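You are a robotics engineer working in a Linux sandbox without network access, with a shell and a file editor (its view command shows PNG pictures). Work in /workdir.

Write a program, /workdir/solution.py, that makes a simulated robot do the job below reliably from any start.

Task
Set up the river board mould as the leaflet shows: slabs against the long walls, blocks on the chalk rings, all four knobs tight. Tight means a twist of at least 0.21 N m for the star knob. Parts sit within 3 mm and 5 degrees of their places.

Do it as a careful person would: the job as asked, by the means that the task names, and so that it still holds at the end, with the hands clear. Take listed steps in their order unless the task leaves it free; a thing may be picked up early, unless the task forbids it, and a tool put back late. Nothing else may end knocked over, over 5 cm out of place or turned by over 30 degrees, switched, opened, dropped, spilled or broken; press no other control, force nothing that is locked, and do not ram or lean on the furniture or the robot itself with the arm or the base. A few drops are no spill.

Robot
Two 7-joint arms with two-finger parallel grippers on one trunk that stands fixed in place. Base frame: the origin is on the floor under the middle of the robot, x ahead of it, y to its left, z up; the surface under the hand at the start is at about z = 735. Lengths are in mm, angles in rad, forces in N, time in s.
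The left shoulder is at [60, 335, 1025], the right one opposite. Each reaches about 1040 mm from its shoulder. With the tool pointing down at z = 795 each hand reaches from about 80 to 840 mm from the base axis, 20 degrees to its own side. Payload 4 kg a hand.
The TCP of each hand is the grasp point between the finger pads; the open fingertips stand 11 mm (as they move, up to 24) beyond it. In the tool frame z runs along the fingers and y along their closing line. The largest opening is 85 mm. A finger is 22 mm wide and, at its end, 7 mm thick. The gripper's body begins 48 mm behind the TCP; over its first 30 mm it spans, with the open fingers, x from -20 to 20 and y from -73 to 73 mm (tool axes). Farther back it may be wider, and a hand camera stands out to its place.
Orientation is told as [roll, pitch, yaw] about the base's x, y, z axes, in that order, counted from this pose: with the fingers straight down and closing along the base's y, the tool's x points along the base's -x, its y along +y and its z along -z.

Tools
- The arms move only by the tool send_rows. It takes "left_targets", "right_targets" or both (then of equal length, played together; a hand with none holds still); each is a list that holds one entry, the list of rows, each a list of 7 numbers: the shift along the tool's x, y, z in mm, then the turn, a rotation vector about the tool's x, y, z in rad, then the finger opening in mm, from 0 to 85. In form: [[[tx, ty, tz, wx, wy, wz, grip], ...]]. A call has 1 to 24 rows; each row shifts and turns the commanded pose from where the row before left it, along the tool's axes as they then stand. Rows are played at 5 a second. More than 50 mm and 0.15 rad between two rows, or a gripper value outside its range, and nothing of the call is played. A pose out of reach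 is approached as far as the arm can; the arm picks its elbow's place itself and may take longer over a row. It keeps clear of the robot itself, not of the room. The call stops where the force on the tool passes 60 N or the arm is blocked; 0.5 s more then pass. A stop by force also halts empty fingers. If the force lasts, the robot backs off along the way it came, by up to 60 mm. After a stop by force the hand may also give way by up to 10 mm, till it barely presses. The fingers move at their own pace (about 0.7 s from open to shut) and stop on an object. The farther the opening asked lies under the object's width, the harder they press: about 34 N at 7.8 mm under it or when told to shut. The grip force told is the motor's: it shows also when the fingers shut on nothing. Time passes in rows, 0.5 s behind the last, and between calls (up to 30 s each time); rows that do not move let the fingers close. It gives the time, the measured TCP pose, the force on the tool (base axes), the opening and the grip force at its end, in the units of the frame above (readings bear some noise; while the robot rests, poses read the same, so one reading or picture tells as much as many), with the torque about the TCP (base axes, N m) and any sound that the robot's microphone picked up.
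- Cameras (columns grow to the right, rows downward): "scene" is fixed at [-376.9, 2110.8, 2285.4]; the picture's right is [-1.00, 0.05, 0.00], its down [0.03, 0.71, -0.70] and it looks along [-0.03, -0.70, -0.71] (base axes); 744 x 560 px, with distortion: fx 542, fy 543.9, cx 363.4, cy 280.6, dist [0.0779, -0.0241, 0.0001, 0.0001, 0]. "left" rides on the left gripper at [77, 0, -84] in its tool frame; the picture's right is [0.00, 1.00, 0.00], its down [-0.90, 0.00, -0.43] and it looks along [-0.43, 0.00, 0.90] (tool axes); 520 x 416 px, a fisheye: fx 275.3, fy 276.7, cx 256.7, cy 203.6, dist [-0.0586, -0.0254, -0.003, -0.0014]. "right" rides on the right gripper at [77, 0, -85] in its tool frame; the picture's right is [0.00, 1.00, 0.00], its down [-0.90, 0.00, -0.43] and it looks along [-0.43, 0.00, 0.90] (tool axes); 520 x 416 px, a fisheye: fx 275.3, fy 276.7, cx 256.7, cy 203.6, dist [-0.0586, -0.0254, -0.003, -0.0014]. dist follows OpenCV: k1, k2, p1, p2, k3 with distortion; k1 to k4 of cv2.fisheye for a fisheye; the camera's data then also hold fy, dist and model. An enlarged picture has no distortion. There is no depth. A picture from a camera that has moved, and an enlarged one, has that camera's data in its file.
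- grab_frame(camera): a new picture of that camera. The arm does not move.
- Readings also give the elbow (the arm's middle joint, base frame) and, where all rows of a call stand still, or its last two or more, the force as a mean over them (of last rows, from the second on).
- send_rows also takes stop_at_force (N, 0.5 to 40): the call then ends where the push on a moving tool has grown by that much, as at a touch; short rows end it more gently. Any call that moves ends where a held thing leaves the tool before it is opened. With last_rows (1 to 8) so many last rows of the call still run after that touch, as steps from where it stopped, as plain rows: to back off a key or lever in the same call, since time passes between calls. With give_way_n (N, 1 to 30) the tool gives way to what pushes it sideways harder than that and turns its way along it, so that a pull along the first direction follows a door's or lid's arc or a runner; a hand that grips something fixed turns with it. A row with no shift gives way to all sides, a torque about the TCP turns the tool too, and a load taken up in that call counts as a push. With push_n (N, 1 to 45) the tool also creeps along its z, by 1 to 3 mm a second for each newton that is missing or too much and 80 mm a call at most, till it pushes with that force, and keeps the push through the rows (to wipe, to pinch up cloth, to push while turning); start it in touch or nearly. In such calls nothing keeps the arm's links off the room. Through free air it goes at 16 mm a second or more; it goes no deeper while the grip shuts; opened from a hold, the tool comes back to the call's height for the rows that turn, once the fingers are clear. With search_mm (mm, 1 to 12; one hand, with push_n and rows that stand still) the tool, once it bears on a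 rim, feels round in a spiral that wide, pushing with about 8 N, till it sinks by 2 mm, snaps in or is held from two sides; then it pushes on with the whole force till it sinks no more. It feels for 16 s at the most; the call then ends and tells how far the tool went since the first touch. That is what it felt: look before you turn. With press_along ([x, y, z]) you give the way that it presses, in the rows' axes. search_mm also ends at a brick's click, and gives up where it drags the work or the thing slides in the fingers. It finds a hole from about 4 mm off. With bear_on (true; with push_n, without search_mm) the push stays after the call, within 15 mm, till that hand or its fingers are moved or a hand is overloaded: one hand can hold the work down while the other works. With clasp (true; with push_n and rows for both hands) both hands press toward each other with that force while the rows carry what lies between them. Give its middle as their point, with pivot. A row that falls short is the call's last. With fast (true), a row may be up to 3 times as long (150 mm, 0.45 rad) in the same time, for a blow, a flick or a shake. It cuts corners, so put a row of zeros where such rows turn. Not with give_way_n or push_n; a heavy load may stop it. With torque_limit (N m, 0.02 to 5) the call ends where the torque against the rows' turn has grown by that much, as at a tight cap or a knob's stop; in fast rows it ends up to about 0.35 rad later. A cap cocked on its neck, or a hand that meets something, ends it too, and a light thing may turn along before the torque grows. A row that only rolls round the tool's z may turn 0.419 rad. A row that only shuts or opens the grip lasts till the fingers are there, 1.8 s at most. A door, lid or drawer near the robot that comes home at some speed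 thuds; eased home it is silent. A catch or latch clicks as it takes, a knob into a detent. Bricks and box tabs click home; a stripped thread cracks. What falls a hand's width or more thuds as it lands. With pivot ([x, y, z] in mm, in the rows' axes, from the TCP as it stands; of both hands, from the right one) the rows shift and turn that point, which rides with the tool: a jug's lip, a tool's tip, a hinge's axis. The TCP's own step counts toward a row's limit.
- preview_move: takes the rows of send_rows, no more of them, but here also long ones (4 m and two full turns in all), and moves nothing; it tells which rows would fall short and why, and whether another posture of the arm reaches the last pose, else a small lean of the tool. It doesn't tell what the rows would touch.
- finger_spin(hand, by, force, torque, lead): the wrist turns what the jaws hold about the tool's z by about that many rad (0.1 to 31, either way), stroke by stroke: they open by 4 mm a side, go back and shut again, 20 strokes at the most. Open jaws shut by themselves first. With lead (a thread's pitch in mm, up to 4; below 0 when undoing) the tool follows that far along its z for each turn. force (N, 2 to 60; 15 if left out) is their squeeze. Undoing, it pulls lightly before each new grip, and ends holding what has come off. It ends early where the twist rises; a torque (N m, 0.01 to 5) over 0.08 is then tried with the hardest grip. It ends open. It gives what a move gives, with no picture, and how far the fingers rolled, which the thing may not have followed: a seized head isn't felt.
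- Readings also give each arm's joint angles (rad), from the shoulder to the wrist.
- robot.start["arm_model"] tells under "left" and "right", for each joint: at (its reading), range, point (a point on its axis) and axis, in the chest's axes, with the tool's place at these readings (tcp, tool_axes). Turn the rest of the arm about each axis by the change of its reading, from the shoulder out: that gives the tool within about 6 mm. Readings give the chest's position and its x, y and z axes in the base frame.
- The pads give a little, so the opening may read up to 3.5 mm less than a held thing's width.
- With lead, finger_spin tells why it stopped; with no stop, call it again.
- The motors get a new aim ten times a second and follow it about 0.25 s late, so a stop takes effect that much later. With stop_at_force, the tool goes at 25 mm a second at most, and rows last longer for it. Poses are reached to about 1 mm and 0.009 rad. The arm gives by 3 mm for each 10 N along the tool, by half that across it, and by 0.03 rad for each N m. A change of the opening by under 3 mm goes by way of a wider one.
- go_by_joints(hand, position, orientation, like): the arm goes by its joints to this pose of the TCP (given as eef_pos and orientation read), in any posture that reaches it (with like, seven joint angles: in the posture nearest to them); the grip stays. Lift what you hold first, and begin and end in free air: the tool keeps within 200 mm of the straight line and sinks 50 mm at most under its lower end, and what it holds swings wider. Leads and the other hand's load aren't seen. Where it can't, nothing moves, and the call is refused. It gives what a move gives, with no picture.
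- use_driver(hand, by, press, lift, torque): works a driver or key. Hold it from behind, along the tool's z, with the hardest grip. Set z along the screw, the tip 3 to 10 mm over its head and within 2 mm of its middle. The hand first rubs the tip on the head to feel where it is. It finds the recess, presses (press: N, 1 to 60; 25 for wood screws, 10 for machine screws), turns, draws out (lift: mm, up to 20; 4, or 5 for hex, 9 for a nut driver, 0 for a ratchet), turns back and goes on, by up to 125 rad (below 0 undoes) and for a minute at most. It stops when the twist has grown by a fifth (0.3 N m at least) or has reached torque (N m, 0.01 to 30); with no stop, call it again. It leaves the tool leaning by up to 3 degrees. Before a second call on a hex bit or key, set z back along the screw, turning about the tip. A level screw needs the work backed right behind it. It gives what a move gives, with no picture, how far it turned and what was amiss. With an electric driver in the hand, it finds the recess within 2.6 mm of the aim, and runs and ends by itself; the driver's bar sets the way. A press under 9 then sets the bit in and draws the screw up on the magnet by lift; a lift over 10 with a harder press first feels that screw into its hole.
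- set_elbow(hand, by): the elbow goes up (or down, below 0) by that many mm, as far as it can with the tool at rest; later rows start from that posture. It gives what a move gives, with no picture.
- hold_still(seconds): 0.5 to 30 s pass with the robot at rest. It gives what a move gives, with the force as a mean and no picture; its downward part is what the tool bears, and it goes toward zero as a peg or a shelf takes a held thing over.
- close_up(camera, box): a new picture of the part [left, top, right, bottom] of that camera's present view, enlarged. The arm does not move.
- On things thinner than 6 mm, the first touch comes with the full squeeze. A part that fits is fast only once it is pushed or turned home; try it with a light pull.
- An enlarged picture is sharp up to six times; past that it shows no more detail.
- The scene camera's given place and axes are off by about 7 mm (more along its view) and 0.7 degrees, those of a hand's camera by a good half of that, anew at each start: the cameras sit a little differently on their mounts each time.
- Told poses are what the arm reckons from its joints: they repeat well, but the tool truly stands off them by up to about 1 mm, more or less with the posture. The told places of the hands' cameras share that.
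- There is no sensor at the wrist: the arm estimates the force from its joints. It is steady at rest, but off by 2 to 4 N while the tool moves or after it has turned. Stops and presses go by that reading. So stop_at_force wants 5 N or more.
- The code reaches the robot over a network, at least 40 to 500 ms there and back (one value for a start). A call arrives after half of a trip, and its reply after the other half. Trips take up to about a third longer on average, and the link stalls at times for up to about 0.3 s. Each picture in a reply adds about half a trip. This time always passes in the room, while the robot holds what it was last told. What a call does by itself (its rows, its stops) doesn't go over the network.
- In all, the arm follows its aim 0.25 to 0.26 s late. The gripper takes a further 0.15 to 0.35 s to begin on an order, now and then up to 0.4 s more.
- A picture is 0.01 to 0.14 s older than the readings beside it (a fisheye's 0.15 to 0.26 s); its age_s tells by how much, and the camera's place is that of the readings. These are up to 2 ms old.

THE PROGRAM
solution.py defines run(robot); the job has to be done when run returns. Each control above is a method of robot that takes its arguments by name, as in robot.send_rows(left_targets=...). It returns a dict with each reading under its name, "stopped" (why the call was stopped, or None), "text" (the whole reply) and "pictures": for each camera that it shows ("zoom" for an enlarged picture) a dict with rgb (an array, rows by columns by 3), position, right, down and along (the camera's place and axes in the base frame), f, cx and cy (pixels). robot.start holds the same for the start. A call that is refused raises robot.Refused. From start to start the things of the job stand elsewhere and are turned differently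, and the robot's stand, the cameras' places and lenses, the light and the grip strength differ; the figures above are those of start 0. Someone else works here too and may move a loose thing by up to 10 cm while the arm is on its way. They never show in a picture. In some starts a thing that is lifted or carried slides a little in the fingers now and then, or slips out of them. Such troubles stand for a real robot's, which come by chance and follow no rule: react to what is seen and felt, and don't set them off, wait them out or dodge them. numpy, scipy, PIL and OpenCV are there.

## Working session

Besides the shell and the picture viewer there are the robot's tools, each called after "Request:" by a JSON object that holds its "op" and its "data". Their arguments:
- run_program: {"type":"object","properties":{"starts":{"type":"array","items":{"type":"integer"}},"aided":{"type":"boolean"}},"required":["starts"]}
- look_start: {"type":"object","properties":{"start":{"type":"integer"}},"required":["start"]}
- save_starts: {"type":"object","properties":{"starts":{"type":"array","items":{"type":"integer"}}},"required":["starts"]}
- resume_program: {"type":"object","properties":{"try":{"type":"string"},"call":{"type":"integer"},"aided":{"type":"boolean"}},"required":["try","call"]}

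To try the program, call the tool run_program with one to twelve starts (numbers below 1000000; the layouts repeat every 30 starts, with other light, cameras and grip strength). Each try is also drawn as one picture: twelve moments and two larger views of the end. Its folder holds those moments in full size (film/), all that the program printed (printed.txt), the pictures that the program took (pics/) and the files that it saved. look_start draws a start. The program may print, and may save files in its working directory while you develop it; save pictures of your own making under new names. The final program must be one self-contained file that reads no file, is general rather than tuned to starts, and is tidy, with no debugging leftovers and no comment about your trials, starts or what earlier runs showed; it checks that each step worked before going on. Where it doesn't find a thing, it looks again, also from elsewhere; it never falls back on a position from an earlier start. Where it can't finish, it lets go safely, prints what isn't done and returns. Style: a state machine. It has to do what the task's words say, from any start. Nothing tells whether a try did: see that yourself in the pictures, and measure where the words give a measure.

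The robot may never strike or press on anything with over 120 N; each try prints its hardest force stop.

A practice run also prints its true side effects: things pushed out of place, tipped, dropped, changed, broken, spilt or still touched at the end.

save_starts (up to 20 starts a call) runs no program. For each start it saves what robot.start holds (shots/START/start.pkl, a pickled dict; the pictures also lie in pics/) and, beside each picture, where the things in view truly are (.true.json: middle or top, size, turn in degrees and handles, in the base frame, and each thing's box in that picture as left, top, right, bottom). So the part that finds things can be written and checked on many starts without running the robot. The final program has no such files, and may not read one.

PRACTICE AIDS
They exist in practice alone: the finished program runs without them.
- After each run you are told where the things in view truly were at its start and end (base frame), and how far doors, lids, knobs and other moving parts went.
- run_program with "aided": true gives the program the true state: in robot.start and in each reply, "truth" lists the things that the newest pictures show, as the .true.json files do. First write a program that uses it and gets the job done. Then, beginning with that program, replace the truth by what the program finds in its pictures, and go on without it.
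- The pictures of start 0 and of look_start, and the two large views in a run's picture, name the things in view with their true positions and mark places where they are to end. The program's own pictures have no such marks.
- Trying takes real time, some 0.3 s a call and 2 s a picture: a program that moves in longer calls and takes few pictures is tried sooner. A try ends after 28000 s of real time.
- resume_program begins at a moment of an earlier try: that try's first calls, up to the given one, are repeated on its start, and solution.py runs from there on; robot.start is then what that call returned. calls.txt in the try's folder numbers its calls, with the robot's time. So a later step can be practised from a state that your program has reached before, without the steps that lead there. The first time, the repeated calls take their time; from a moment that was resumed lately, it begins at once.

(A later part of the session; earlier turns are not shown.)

View /workdir/pics/a.png

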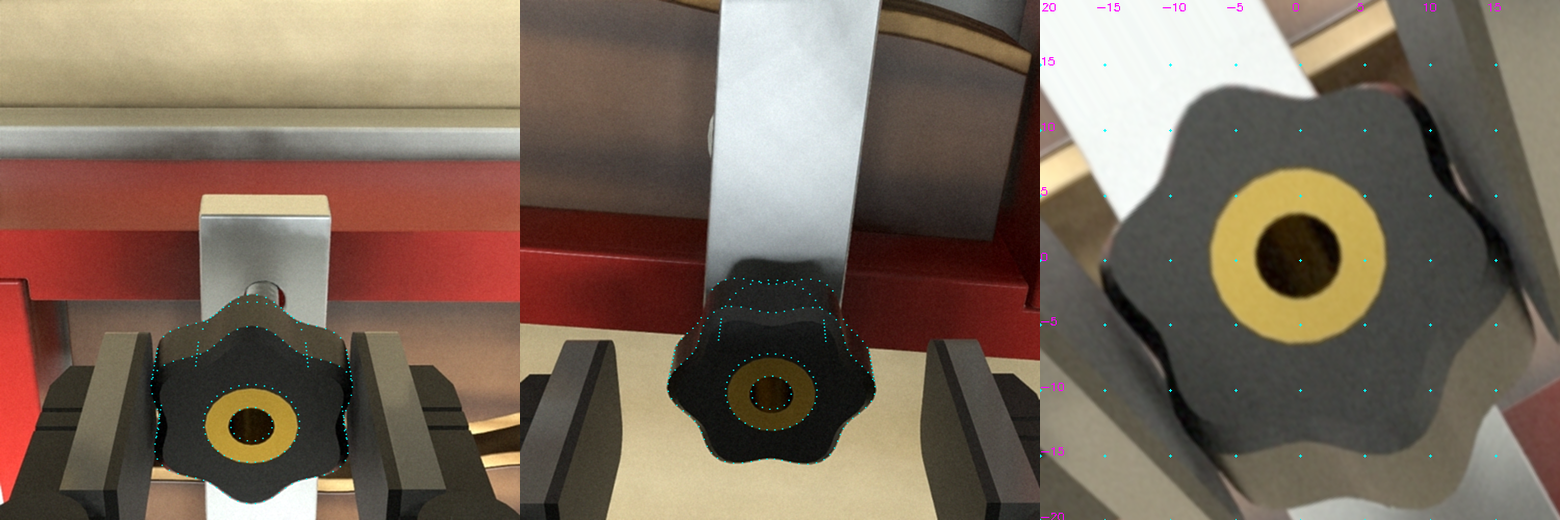

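```bash
cd /workdir && ls && ls runs && wc -l src/* && cat src/_head.py src/a_geom.py src/b_view.py
```

```text
ba0.py
ba1.py
common.py
d5r.npy
dev.py
geo.py
geo2.py
geo3.py
geo4.py
geo5.py
lay.py
lay.txt
m2.pkl
pics
runs
sheet.py
shots
solution.py
src
start0
x2.py
x3.py
x4.py
xb2.py
xbase.py
xr.py
002_start1
004_start0
005_start5
006_start2
007_start5
008_start5
    8 src/_head.py
  101 src/a_geom.py
   63 src/b_view.py
  143 src/c_edges.py
   85 src/d_parts.py
  400 total
import itertools
import math

import cv2
import numpy as np
from scipy.spatial.transform import Rotation


# ---------------------------------------------------------------- rigid frames

EX, EY, EZ = np.eye(3)
TOOL_DOWN = np.diag([-1.0, 1.0, -1.0])


def turn(vector):
    """Rotation matrix of a rotation vector."""
    return Rotation.from_rotvec(np.array(vector, float)).as_matrix()


def turn_of(rot):
    return Rotation.from_matrix(rot).as_rotvec()


def about(axis, degrees):
    return turn(np.asarray(axis) * math.radians(degrees))


def frame(place=(0, 0, 0), rot=None):
    pose = np.eye(4)
    pose[:3, 3] = place
    if rot is not None:
        pose[:3, :3] = rot
    return pose


def inverse(pose):
    return frame(-pose[:3, :3].T @ pose[:3, 3], pose[:3, :3].T)


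def carry(pose, points):
    return np.asarray(points, float) @ pose[:3, :3].T + pose[:3, 3]


def shifted(pose, by):
    return frame(pose[:3, 3] + by, pose[:3, :3])


def unit(vectors):
    vectors = np.asarray(vectors, float)
    return vectors / (np.linalg.norm(vectors, axis=-1, keepdims=True) + 1e-12)


def size(vector):
    return float(np.linalg.norm(vector))


def angle_between(a, b):
    return math.degrees(math.acos(np.clip(unit(a) @ unit(b), -1, 1)))


def heading(vector):
    return math.degrees(math.atan2(vector[1], vector[0]))


def wrapped(degrees, period=360.0):
    return (degrees + period / 2) % period - period / 2


def swing(a, b):
    """The least rotation that takes direction a to direction b."""
    return turn(unit(np.cross(a, b)) * math.radians(angle_between(a, b)))


def pointing_down(place, yaw):
    return frame(place, about(EZ, yaw) @ TOOL_DOWN)


def box_between(low, high, pose=None):
    """An oriented box: its pose and its half sizes."""
    low, high = np.minimum(low, high).astype(float), np.maximum(low, high).astype(float)
    middle = frame((low + high) / 2)
    return (middle if pose is None else pose @ middle), (high - low) / 2


def placed(boxes, pose):
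    return [(pose @ middle, half) for middle, half in boxes]


def hidden_by(boxes, eye, points, margin=0.0):
    """Which of the points lie behind one of the boxes, seen from the eye."""
    hidden = np.zeros(len(points), bool)
    for middle, half in boxes:
        start = (eye - middle[:3, 3]) @ middle[:3, :3]
        way = (points - eye) @ middle[:3, :3] + 1e-9
        a, b = (-half - margin - start) / way, (half + margin - start) / way
        enter, leave = np.minimum(a, b).max(1), np.maximum(a, b).min(1)
        hidden |= (enter < leave) & (leave > 0) & (enter < 1 - 3.0 / np.linalg.norm(way, axis=1))
    return hidden


def distance_to(boxes, points):
    """Signed distance from each point to the nearest box."""
    nearest = np.full(len(points), 1e3)
    for middle, half in boxes:
        out = np.abs((points - middle[:3, 3]) @ middle[:3, :3]) - half
        nearest = np.minimum(nearest, np.linalg.norm(np.maximum(out, 0), axis=1) + np.minimum(out.max(1), 0))
    return nearest


# ---------------------------------------------------------------- pictures

class View:
    """One picture of a hand camera, with the state of that hand when it was taken."""

    def __init__(self, picture, arm):
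        self.arm, self.lens = arm, {k: v for k, v in picture.items() if k != "rgb"}
        self.rgb = cv2.GaussianBlur(np.asarray(picture["rgb"], np.float32), (0, 0), 0.6)
        self.told = told_camera(picture)
        self.tool = self.told @ inverse(arm.told_mount)
        self.gap = arm.gap
        self.fisheye = picture.get("model") == "fisheye"

    @property
    def camera(self):
        return self.tool @ self.arm.mount

    @property
    def eye(self):
        return self.camera[:3, 3]

    def pixels(self, points):
        return project(self.lens, carry(inverse(self.camera), points))

    def covers(self, pixels, border=3):
        rows, cols = self.rgb.shape[:2]
        u, v = pixels[..., 0], pixels[..., 1]
        inside = (u > border) & (v > border) & (u < cols - 1 - border) & (v < rows - 1 - border)
        if self.fisheye:
            inside &= np.hypot(u - self.lens["cx"], v - self.lens["cy"]) < 0.93 * self.lens["f"]
        return inside

    def sample(self, pixels, image=None):
        flat = np.asarray(pixels, np.float32).reshape(-1, 2)
        count = len(flat)
        flat = np.resize(flat, (count // 1024 + 1, 1024, 2))
        image = self.rgb if image is None else image
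        values = cv2.remap(image, flat, None, cv2.INTER_LINEAR, borderMode=cv2.BORDER_REPLICATE)
        return values.reshape(-1, *image.shape[2:])[:count].reshape(*pixels.shape[:-1], *image.shape[2:])

    def behind_gripper(self, points):
        return hidden_by(placed(gripper_boxes(self.gap), self.tool), self.eye, points, 1.0)


def told_camera(picture):
    u, _, v = np.linalg.svd(np.array([picture["right"], picture["down"], picture["along"]]).T)
    return frame(picture["position"], u @ v)


def project(lens, points):
    """Pixel indices of points given in the camera's own frame."""
    x, y, z = points[..., 0], points[..., 1], points[..., 2]
    if lens.get("model") == "fisheye":
        radius = np.hypot(x, y) + 1e-9
        angle = np.minimum(np.arctan2(radius, z), 1.3)
        k, square = lens["dist"], angle * angle
        scale = angle * (1 + square * (k[0] + square * (k[1] + square * (k[2] + square * k[3])))) / radius
    else:
        scale = 1 / np.maximum(z, 1e-3)
    return np.stack([lens["cx"] - 0.5 + lens["f"] * x * scale,
                     lens["cy"] - 0.5 + lens.get("fy", lens["f"]) * y * scale], -1)
```

```bash
cd /workdir && cat src/c_edges.py src/d_parts.py
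```

```text
# ---------------------------------------------------------------- edge models and their fit

SHARP, ROUND = 0, 1


def edge_rows(points, tangents, face_a, face_b, outward, kind=SHARP, sign=0, weight=1.0):
    """Edge samples as rows. Sign is +1 where the picture is brighter outside the edge."""
    columns = [np.broadcast_to(c, points.shape) for c in (points, tangents, face_a, face_b, outward)]
    return np.hstack(columns + [np.broadcast_to([kind, sign, weight], points.shape)])


def along_outline(outline, step):
    """Points, tangents and outward normals along an anticlockwise polygon."""
    corners = np.c_[outline, np.zeros(len(outline))]
    sides = np.roll(corners, -1, 0) - corners
    lengths = np.linalg.norm(sides, axis=1)
    counts = np.ceil(lengths / step).astype(int)
    which = np.repeat(np.arange(len(sides)), counts)
    share = np.concatenate([(np.arange(n) + 0.5) / n for n in counts])
    tangents = unit(sides[which])
    return corners[which] + sides[which] * share[:, None], tangents, np.cross(tangents, EZ)


def rim(outline, z, up, step=5.0, sign=0, weight=1.0):
    """The edge between a level face, looking up or down, and the sides under its outline."""
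    points, tangents, normals = along_outline(outline, step)
    return edge_rows(points + z * EZ, tangents, up * EZ, normals, normals + up * EZ, SHARP, sign, weight)


def mark(outline, z, up, sign=0, step=5.0, weight=1.0):
    """The outline of a hole or of a printed patch in a level face."""
    points, tangents, normals = along_outline(outline, step)
    return edge_rows(points + z * EZ, tangents, up * EZ, up * EZ, normals, SHARP, sign, weight)


def uprights(outline, low, high, step=5.0, sign=0, weight=1.0):
    """The upright edges of a prism; those of a rounded side only show as its contour."""
    corners = np.c_[outline, np.zeros(len(outline))]
    after = np.cross(unit(np.roll(corners, -1, 0) - corners), EZ)
    count = max(2, round((high - low) / step))
    heights = (low + (high - low) * (np.arange(count) + 0.5) / count)[:, None] * EZ
    return np.vstack([edge_rows(corner + heights, EZ, a, b, a + b, SHARP if a @ b < 0.5 else ROUND, sign, weight)
                      for corner, a, b in zip(corners, np.roll(after, 1, 0), after) if np.cross(a, b)[2] > 0])


def prism(outline, low, high, step=5.0):
    return np.vstack([rim(outline, high, 1, step), rim(outline, low, -1, step), uprights(outline, low, high, step)])


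def circle(radius, x=0.0, y=0.0, count=36):
    angles = np.arange(count) * 2 * np.pi / count
    return np.c_[x + radius * np.cos(angles), y + radius * np.sin(angles)]


def rectangle(x0, x1, y0, y1):
    return np.array([[x0, y0], [x1, y0], [x1, y1], [x0, y1]], float)


def visible_edges(view, edges, pose, blockers=()):
    """The edge samples that a view shows: their rows, places, tangents and search directions."""
    eye = (view.eye - pose[:3, 3]) @ pose[:3, :3]
    rays = unit(eye - edges[:, :3])
    a, b = (rays * edges[:, 6:9]).sum(1), (rays * edges[:, 9:12]).sum(1)
    edges = edges[np.where(edges[:, 15] == ROUND, a * b <= 0, np.maximum(a, b) > 0.12)]
    points = carry(pose, edges[:, :3])
    keep = view.covers(view.pixels(points), 6)
    keep[keep] = ~view.behind_gripper(points[keep]) & ~hidden_by(blockers, view.eye, points[keep])
    edges, points = edges[keep], points[keep]
    tangents = edges[:, 3:6] @ pose[:3, :3].T
    across = unit(np.cross(tangents, points - view.eye))
    across *= np.where((across * (edges[:, 12:15] @ pose[:3, :3].T)).sum(1) < 0, -1, 1)[:, None]
    return edges, points, tangents, across


def find_edges(view, edges, pose, reach, blockers=()):
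    """Search across each visible edge sample. Gives places, directions, offsets, strengths and noise in mm."""
    edges, points, tangents, across = visible_edges(view, edges, pose, blockers)
    if not len(points):
        return points, across, np.zeros(0), np.zeros(0), np.zeros(0), edges
    pixels = view.pixels(points)
    per_mm = view.pixels(points + across) - pixels
    scale = np.linalg.norm(per_mm, axis=1)
    lengthwise = unit(view.pixels(points + tangents) - pixels)
    reach = np.maximum(reach * scale, 1.6)
    half = min(60, math.ceil(reach.max() / 0.6))
    step = reach / half
    offsets = step[:, None] * np.arange(-half - 1, half + 2)
    line = pixels[:, None] + offsets[..., None] * unit(per_mm)[:, None]
    colours = sum(view.sample(line + side * lengthwise[:, None]) for side in (-1.2, 0, 1.2)) / 3
    slope = np.gradient(np.log(colours + 25), axis=1) / step[:, None, None]
    sign = edges[:, 16:17]
    response = np.linalg.norm(slope, axis=2) * ((sign == 0) | (sign * slope.sum(2) > 0))
    inner = response[:, 1:-1]
    peaks = (inner >= response[:, :-2]) & (inner > response[:, 2:])
    merit = peaks * np.sqrt(inner) * np.exp(-0.7 * (offsets[:, 1:-1] / reach[:, None]) ** 2)
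    rows, best = np.arange(len(points)), merit.argmax(1) + 1
    before, peak, after = (response[rows, best + k] for k in (-1, 0, 1))
    fraction = np.clip(0.5 * (before - after) / np.minimum(before - 2 * peak + after, -1e-9), -0.5, 0.5)
    strength = np.clip((peak - 0.012) / 0.04, 0, 1) * (merit.max(1) > 0)
    return points, across, (offsets[rows, best] + fraction * step) / scale, strength, np.hypot(0.45 / scale, 0.12), edges


def twist_rows(points, directions, centre):
    """How far each point moves along its direction for a small shift and turn about the centre."""
    return np.hstack([directions, np.cross(points - centre, directions)])


def robust_step(rows, offsets, weights, noise, spread, prior, pull):
    """Least squares with outliers weighted down, against a prior (information matrix, wanted step)."""
    step = np.zeros(rows.shape[1])
    for tolerance in (spread, spread / 2, spread / 3, spread / 4):
        misfit = (offsets - rows @ step) / np.maximum(noise, tolerance)
        weighted = rows.T * (weights / noise ** 2 / (1 + misfit ** 2) ** 2)
        step = np.linalg.solve(weighted @ rows + prior, weighted @ offsets + prior @ pull)
    return step


def stiffness(shift, tilt, axes=np.eye(3)):
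    """A prior from the play in mm and degrees along and about the given axes."""
    play = np.r_[np.broadcast_to(shift, 3), np.radians(np.broadcast_to(tilt, 3))]
    both = np.kron(np.eye(2), axes)
    return both @ np.diag(EDGE_REDUNDANCY / play ** 2) @ both.T


EDGE_REDUNDANCY = 8.0


def fit_pose(edges, pose, views, reaches, prior, blockers=(), anchor=None):
    """Move a model onto its edges in the views. Gives the pose and the share of its edges that were found."""
    anchor = pose if anchor is None else anchor
    for reach in reaches:
        found = [find_edges(view, edges, pose, reach, blockers) for view in views]
        points, across, offsets, strength, noise, rows = (np.concatenate(part) for part in zip(*found))
        if len(points) < 8:
            return pose, 0.0
        pull = np.r_[anchor[:3, 3] - pose[:3, 3], turn_of(anchor[:3, :3] @ pose[:3, :3].T)]
        terms = twist_rows(points, across, pose[:3, 3])
        step = robust_step(terms, offsets, strength * rows[:, 17], noise, reach, prior, pull)
        pose = frame(pose[:3, 3] + step[:3], turn(step[3:]) @ pose[:3, :3])
    close = np.exp(-0.5 * ((offsets - terms @ step) / (0.25 + 1.3 * noise)) ** 2)
    return pose, float((close * strength) @ rows[:, 17] / rows[:, 17].sum())


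# ---------------------------------------------------------------- the kit and the gripper, in mm

TABLE_Z, BOARD_Z, PLATE_Z = 735.0, 753.0, 769.0
WALL_HEIGHT, SLAB_HEIGHT, BAR_HEIGHT = 40.0, 22.0, 10.0
STUD_X, STUD_Y, STUD_HEIGHT = 68.0, 55.0, 61.0
STUDS = [(sx * STUD_X, sy * STUD_Y) for sy in (-1, 1) for sx in (-1, 1)]
GROOVE_Y, RECESS_Y, RECESS_DEPTH = 108.0, -152.0, 3.0
PLATE_OUTLINE = rectangle(-85, 85, -175, 135)
SLAB_BACK, RING_Y = -23.0, -5.0
LIVE_EDGE = [(100, 15.3), (90, 17.5), (80, 19.3), (70, 20.7), (60, 21.3), (50, 21.5), (40, 22.3), (30, 24.0),
             (20, 25.3), (10, 25.3), (0, 24.0), (-10, 21.0), (-20, 17.0), (-30, 14.3), (-40, 14.0), (-50, 14.7),
             (-60, 15.3), (-80, 15.5), (-100, 15.3)]
FINGER_THICKNESS = 13.5


def tip_reach(gap):
    """How far the fingertips stand beyond the TCP at an opening."""
    return min(24.3, math.sqrt(56.9 ** 2 - (gap / 2 - 5.4) ** 2) - 32.1)


def gripper_boxes(gap):
    """The gripper, the wrist and the camera as boxes in the tool frame; the first four are the fingers."""
    tip, half = tip_reach(gap), gap / 2
    sided = [([-11, half, tip - 38], [11, half + 7.5, tip]),
             ([-9, half + 7, tip - 38], [9, half + FINGER_THICKNESS, tip - 5]),
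             ([-19.5, half, tip - 56], [19.5, half + 16, tip - 38]),
             ([-14, half + 10, tip - 56], [14, half + 28, tip - 38]),
             ([-19.5, min(half, 8), -90], [19.5, 61 + 0.15 * gap, tip - 56])]
    boxes = [box_between(np.multiply(low, [1, s, 1]), np.multiply(high, [1, s, 1]))
             for low, high in sided for s in (-1, 1)]
    return boxes + [box_between([-32, -42, -100], [32, 42, -64]), box_between([-46, -46, -300], [46, 46, -100])]


CAMERA_BOX = box_between([40, -16, -118], [100, 16, -74])


def plate_edges(studs_from=3.0):
    studs = [uprights(circle(2.8, x, y), studs_from, STUD_HEIGHT - 3, 2.5) for x, y in STUDS]
    return np.vstack([rim(PLATE_OUTLINE, 0, 1, 8, sign=-1), mark(circle(17, 0, RECESS_Y), 0, 1, sign=1)] + studs)


def long_wall_edges():
    notches = [(sx * x, y) for sx in (1, -1) for x, y in [(115, 8), (115, 3), (101, 3), (101, 8)][::sx]]
    outline = np.array([(-125, -8), (125, -8), (125, 8)] + notches + [(-125, 8)], float)
    holes = [mark(circle(4, x, 0, 16), 20 * up, up) for x in (-STUD_Y, STUD_Y) for up in (-1, 1)]
    edges = np.vstack([prism(outline, -20, 20, 3.5)] + holes)
    edges[(np.abs(edges[:, 0]) > 100) | (edges[:, 3] ** 2 < 0.99), 17] = 2.0
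    return edges


def bar_edges():
    holes = [mark(circle(4.3, x, 0, 20), 5 * up, up, sign=1) for x in (-STUD_X, STUD_X) for up in (-1, 1)]
    return np.vstack([prism(rectangle(-86, 86, -12, 12), -5, 5, 4)] + holes)


def slab_edges():
    outline = np.array([(-100, SLAB_BACK), (100, SLAB_BACK)] + LIVE_EDGE, float)
    rings = [mark(circle(radius, x, RING_Y), 11, 1, sign)
             for x in (-STUD_Y, STUD_Y) for radius, sign in ((13.0, 1), (14.3, -1))]
    return np.vstack([prism(outline, -11, 11, 5)] + rings)


def star_outline(inset=0.0):
    angles = np.arange(72) * np.pi / 36
    radii = 14.7 - inset + 1.3 * np.cos(6 * angles)
    return np.c_[radii * np.cos(angles), radii * np.sin(angles)]


def knob_edges():
    star, hub = star_outline(), circle(9)
    return np.vstack([rim(star, 9, 1), rim(star, 0, -1), uprights(star, 0, 9, 1.2), rim(hub, -10, -1),
                      uprights(hub, -10, -2, 1.2), mark(circle(7), 10, 1, sign=-1, weight=2),
                      mark(circle(3.1, count=16), 10, 1, sign=1, weight=2), mark(circle(3.1, count=16), -10, -1, sign=1)])


def round_edges(radius, half, bevel):
    side = circle(radius, count=48)
    return np.vstack([rim(side, half - bevel, 1), rim(side, -half, -1), uprights(side, -half, half - bevel, 1.5)])


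def level_edges():
    return np.vstack([round_edges(16, 7.5, 1.0), mark(circle(3.7, count=16), 7.5, 1, sign=-1),
                      mark(circle(7.2), 7.5, 1, sign=-1), mark(circle(7.7), 7.5, 1, sign=1)])
```

```bash
cd /workdir && cat dev.py xb2.py xr.py geo3.py sheet.py
```

```text
import pickle,glob,sys,types,json
_src=''.join(open(f).read() for f in ['/workdir/src/_head.py']+sorted(glob.glob('/workdir/src/[a-z]*.py')))
exec(compile(_src,'solution','exec'),globals())
from sheet import sheet
np.set_printoptions(precision=2,suppress=True,linewidth=200)
def load(run):
    L=pickle.load(open(run+'/log.pkl','rb'));arms={};V=[]
    for l in L:
        if l['hand'] not in arms:
            tm=l.get('told_mount')
            if tm is None: tm=inverse(frame(*l['pose']))@told_camera(l['cam'])
            arms[l['hand']]=types.SimpleNamespace(told_mount=tm,mount=tm.copy(),side=l['hand'])
        a=arms[l['hand']];a.gap=l['gap'];v=View(l['cam'],a);v.tag=l['tag'];v.log=l;V.append(v)
    return V,arms
def draw(view,items,k=2,blockers=()):
    im=cv2.resize(np.array(view.log['cam']['rgb']),None,fx=k,fy=k,interpolation=cv2.INTER_CUBIC)
    for e,p in items:
        _,X,_,_=visible_edges(view,e,p,blockers)
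        for u in (view.pixels(X)+.5)*k-.5: cv2.circle(im,tuple(np.round(u*8).astype(int).tolist()),8,(0,255,255),-1,cv2.LINE_AA,3)
    return im
def plane(view,T,u0,u1,v0,v1,res,step=10):
    U,W=np.meshgrid(np.arange(u0,u1,res),np.arange(v1,v0,-res))
    im=view.sample(view.pixels(carry(T,np.stack([U,W,0*U],-1)))).clip(0,255)
    im=(255*(im/255)**.7).astype(np.uint8).copy()
    for v in np.arange(np.ceil(v0/step)*step,v1,step):
        cv2.putText(im,str(int(v)),(0,int((v1-v)/res)),0,.35,(255,0,255),1)
        for u in np.arange(np.ceil(u0/step)*step,u1,step): cv2.circle(im,(int(round((u-u0)/res)),int(round((v1-v)/res))),1,(0,255,255),-1)
    for u in np.arange(np.ceil(u0/step)*step,u1,step): cv2.putText(im,str(int(u)),(int((u-u0)/res)-8,10),0,.35,(255,0,255),1)
    return im
def pz(p): return f"{p[:3,3]} yaw {heading(p[:3,0]):.2f} up {p[:3,2]*100}"
if 'gripper_boxes' not in globals():
    def gripper_boxes(gap): return [box_between([-12,s*gap/2,-30],[12,s*(gap/2+9),24]) for s in(1,-1)]+[box_between([-20,s*gap/2,-80],[20,s*75,-12]) for s in(1,-1)]+[box_between([-38,-40,-150],[38,40,-60])]
import pickle,time
np.set_printoptions(precision=2,suppress=True,linewidth=200)
LOG=[];OUT=open('out.txt','w') 
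def say(*a): print(*a,file=OUT,flush=True)
class A:
    def __init__(s,robot,side):
        s.robot=robot;s.side=side;s.read(robot.start);s.aim=s.tool.copy();s.opening=85.
        s.lens=robot.start['pictures'][side]
        s.told_mount=inverse(s.tool)@told_camera(s.lens);s.mount=s.told_mount.copy()
    def read(s,r):
        h=s.side;s.r=r;s.tool=frame(r[h+'_eef_pos'],Rotation.from_euler('xyz',r[h+'_orientation']).as_matrix()@TOOL_DOWN);s.gap=r[h+'_finger_gap'];s.force=np.array(r[h+'_force'])
    def show(s,tag=''):
        r=s.r;h=s.side
        say(tag,r['time'],h[0],r[h+'_eef_pos'],r[h+'_orientation'],'lag',s.aim[:3,3]-s.tool[:3,3],'F',r[h+'_force'],'M',r[h+'_moment'],'gap',r[h+'_finger_gap'],r[h+'_grasp_force'],'q7',r[h+'_joint angles'][6],r['stopped'] or '',[l for l in r['text'].split('\n') if not l.startswith(('time','left_','right_','chest','left joints','right joints'))] or '')
    def rows(s,rows,tag='',**kw):
        for i in range(0,len(rows),24):
            s.read(s.robot.send_rows(**{s.side+'_targets':[[list(map(float,x)) for x in rows[i:i+24]]]},**kw))
            for x in rows[i:i+24]: s.aim=s.aim@frame(x[:3],turn(x[3:6]))
            if 'out of reach' in s.r['text']: s.show(tag);raise SystemExit('reach')
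            if s.r['stopped'] or 'push_n' in kw or 'give_way_n' in kw: s.aim=s.tool.copy();break
        s.show(tag)
    def yaw(s,P):
        R=P[:3,:3];R=swing(R[:,2],-EZ)@R;y=heading(-R[:,0]);p=P[:3,3];sg=1 if s.side=='left' else -1
        mid=heading(p-[60,335*sg,0])+sg*160
        return mid+wrapped(y-mid)
    def move(s,P,g=None,step=40,rest=0,tag='move',**kw):
        if g is not None:s.opening=g
        a=s.aim;ya,yb=s.yaw(a),s.yaw(P)
        ta=turn_of((about(EZ,ya)@TOOL_DOWN).T@a[:3,:3]);tb=turn_of((about(EZ,yb)@TOOL_DOWN).T@P[:3,:3])
        n=int(max(size(P[:3,3]-a[:3,3])/step,(abs(math.radians(yb-ya))+size(tb-ta))/0.145))+1
        rows=[];last=a
        for u in np.arange(1,n+1)/n:
            q=frame(a[:3,3]*(1-u)+P[:3,3]*u,about(EZ,ya+(yb-ya)*u)@TOOL_DOWN@turn(ta+(tb-ta)*u))
            d=inverse(last)@q;rows.append([*d[:3,3],*turn_of(d[:3,:3]),s.opening]);last=q
        s.rows(rows+[[0]*6+[s.opening]]*rest,tag,**kw)
    def go(s,p,yaw,**kw): s.move(pointing_down(p,yaw),**kw)
    def by(s,d,**kw): s.move(shifted(s.aim,d),**kw)
    def grip(s,g):
        s.opening=g;s.rows([[0]*6+[g]],'grip')
    def hold(s,t=1):
        s.read(s.robot.hold_still(seconds=t));s.show('hold')
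    def pic(s,tag,at=None,r=30,box=None):
        if at is not None:
            c=s.tool@s.mount;q=carry(inverse(c),at);uv=project(s.lens,q);w=r*275/size(q)
            box=[max(0,uv[0]-w),max(0,uv[1]-w),min(520,uv[0]+w),min(416,uv[1]+w)]
        f=s.robot.close_up(camera=s.side,box=[int(b) for b in box]) if box is not None else s.robot.grab_frame(camera=s.side)
        c=list(f['pictures'].values())[0]
        LOG.append(dict(tag=tag,hand=s.side,cam=c,tool=s.tool,gap=s.gap,told_mount=s.told_mount,box=box))
        pickle.dump(LOG,open('log.pkl','wb'))

    def pick(s,p,yaw,width,tag):
        p=np.array(p,float)
        s.go([*p[:2],900],yaw,g=width+16,rest=3);s.go(p+[0,0,45],yaw,rest=3);s.pic(tag+' before')
        s.go(p,yaw,step=10,stop_at_force=10,rest=2,tag='down');s.grip(max(0,width-12));s.hold(.5)
        s.go([*p[:2],900],yaw,rest=2,tag='lift')
    def put(s,p,yaw,lift,width,tag,box):
        p=np.array(p,float)
        s.go([*p[:2],900],yaw);s.go(p+[0,0,lift],yaw,rest=5,tag='hover');s.pic(tag+' hover');s.pic(tag+' hoverz',box=box)
        s.go(p-[0,0,3],yaw,step=3,stop_at_force=8,tag='INSERT '+tag+' want %.1f'%p[2]);s.hold(.5)
        if s.tool[2,3]>p[2]+3:
            s.rows([[0]*6+[s.opening]]*4,'search',push_n=10,search_mm=4)
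            s.go([*s.tool[:2,3],p[2]-3],yaw,step=3,stop_at_force=10,tag='INSERT again');s.hold(.5)
        s.pic(tag+' in');s.grip(width);s.hold(.5)
    def up(s): s.move(shifted(s.aim,[0,0,900-s.aim[2,3]]),rest=2,tag='up')
_A=A
class A(_A):
    def __init__(s,robot,side):
        s.robot=robot;s.side=side
        f=robot.grab_frame(camera=side);r=robot.hold_still(seconds=.5)
        s.read(r);s.aim=s.tool.copy();s.opening=min(85,s.gap)
        s.lens=f['pictures'][side]
        s.told_mount=inverse(s.tool)@told_camera(s.lens);s.mount=s.told_mount.copy()
from dev import *
def line(a,b,n):
    a,b=np.array(a,float),np.array(b,float);P=a+(b-a)*np.linspace(.05,.95,40)[:,None]
    return edge_rows(P,unit(b-a),EZ,np.array(n,float),np.array(n,float)+EZ,SHARP,-1)
def joint(V,objs,reaches):
    arms=list({id(v.arm):v.arm for v in V}.values())
    for reach in reaches:
        R=[];O=[];W=[];N=[];who=[];n=6*len(arms)+3*len(objs)
        for vi,v in enumerate(V):
            for j,(name,e,p,zf) in enumerate(objs):
                X,b,s,w,no,_=find_edges(v,e,p,reach)
                r=np.zeros((len(X),n));k=[id(a) for a in arms].index(id(v.arm));C=v.camera
                t=twist_rows(X,b,v.eye);r[:,6*k:6*k+6]=-t@np.kron(np.eye(2),C[:3,:3]);r[:,6*len(arms)+3*j:][:,:3]=b
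                R.append(r);O.append(s);W.append(w);N.append(np.maximum(no,.3));who+=[vi]*len(X)
        pr=np.diag(np.r_[[.1,.1,.1,1e4,1e4,1e4]*len(arms),np.ravel([[1,1,1e5 if o[3] else 1] for o in objs])])
        R,O,W,N=map(np.concatenate,(R,O,W,N))
        st=robust_step(R,O,W,N,reach,pr,np.zeros(n))
        for k,a in enumerate(arms): a.mount=a.mount@frame(st[6*k:6*k+3],turn(st[6*k+3:6*k+6]))
        for j,o in enumerate(objs): o[2][:3,3]+=st[6*len(arms)+3*j:][:3]
    for a in arms:
        d=inverse(a.told_mount)@a.mount;print(a.side,d[:3,3],np.degrees(turn_of(d[:3,:3])))
    for o in objs: print(o[0],o[2][:3,3])
    who=np.array(who);print([round(float(np.median(np.abs((O-R@st)[(who==i)&(W>.3)]))),2) for i in range(len(V)) if (who==i).any()])
def plate_objs(c):
    x,y=c;o=[]
    o.append(('near',line([0,-150,0],[0,150,0],[-1,0,0]),frame([x-86,y-20,765]),1))
    o.append(('far',line([0,-150,0],[0,150,0],[1,0,0]),frame([x+86,y-20,765]),0))
    o.append(('right',line([-80,0,0],[80,0,0],[0,-1,0]),frame([x,y-175,765]),0))
    o.append(('left',line([-80,0,0],[80,0,0],[0,1,0]),frame([x,y+135,765]),0))
    o.append(('recess',mark(circle(17),0,1,1),frame([x,y-151,765]),0))
    for a in(-1,1):
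        for b in(-1,1): o.append(('stud',uprights(circle(3),3,55,3),frame([x+a*69,y+b*55,765]),1))
    return o
if __name__=='__main__':
    V,arms=load('runs/006_start2')
    for S in (V[:15],V[28:40]):
        o=plate_objs((631,-5))
        for yy in (-237,-317):
          for xx in (555,665): 
            if S[0].arm.side=='right': o.append(('ring',np.vstack([mark(circle(13.0),0,1,1),mark(circle(14.2),0,1,-1)]),frame([xx,yy,775]),1))
        joint(S,o,[7,7,5,5,4,3,2,2,1.5,1,1,1])
    pickle.dump({k:a.mount for k,a in arms.items()},open('m2.pkl','wb'))
import pickle,sys,numpy as np,cv2
from PIL import Image
def sheet(ims,name='pics/a.png',w=3,s=520):
    W=Image.new('RGB',(s*w,s*((len(ims)+w-1)//w)))
    for k,im in enumerate(ims):
        im=Image.fromarray(np.clip(im,0,255).astype(np.uint8));f=s/max(im.size);W.paste(im.resize((int(im.size[0]*f),int(im.size[1]*f)),Image.LANCZOS),(k%w*s,k//w*s))
    W.save(name)
if __name__=='__main__':
    L=pickle.load(open(sys.argv[1]+'/log.pkl','rb'))
    if len(sys.argv)<3: print([(i,l['tag']) for i,l in enumerate(L)])
    else:
        ix=eval(sys.argv[2]);w=int(sys.argv[3]) if len(sys.argv)>3 else 3
        sheet([cv2.putText(np.array(L[i]['cam']['rgb']),str(i),(5,20),0,.7,(255,0,255),2) for i in ix],w=w,s=int(sys.argv[4]) if len(sys.argv)>4 else 520)
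```

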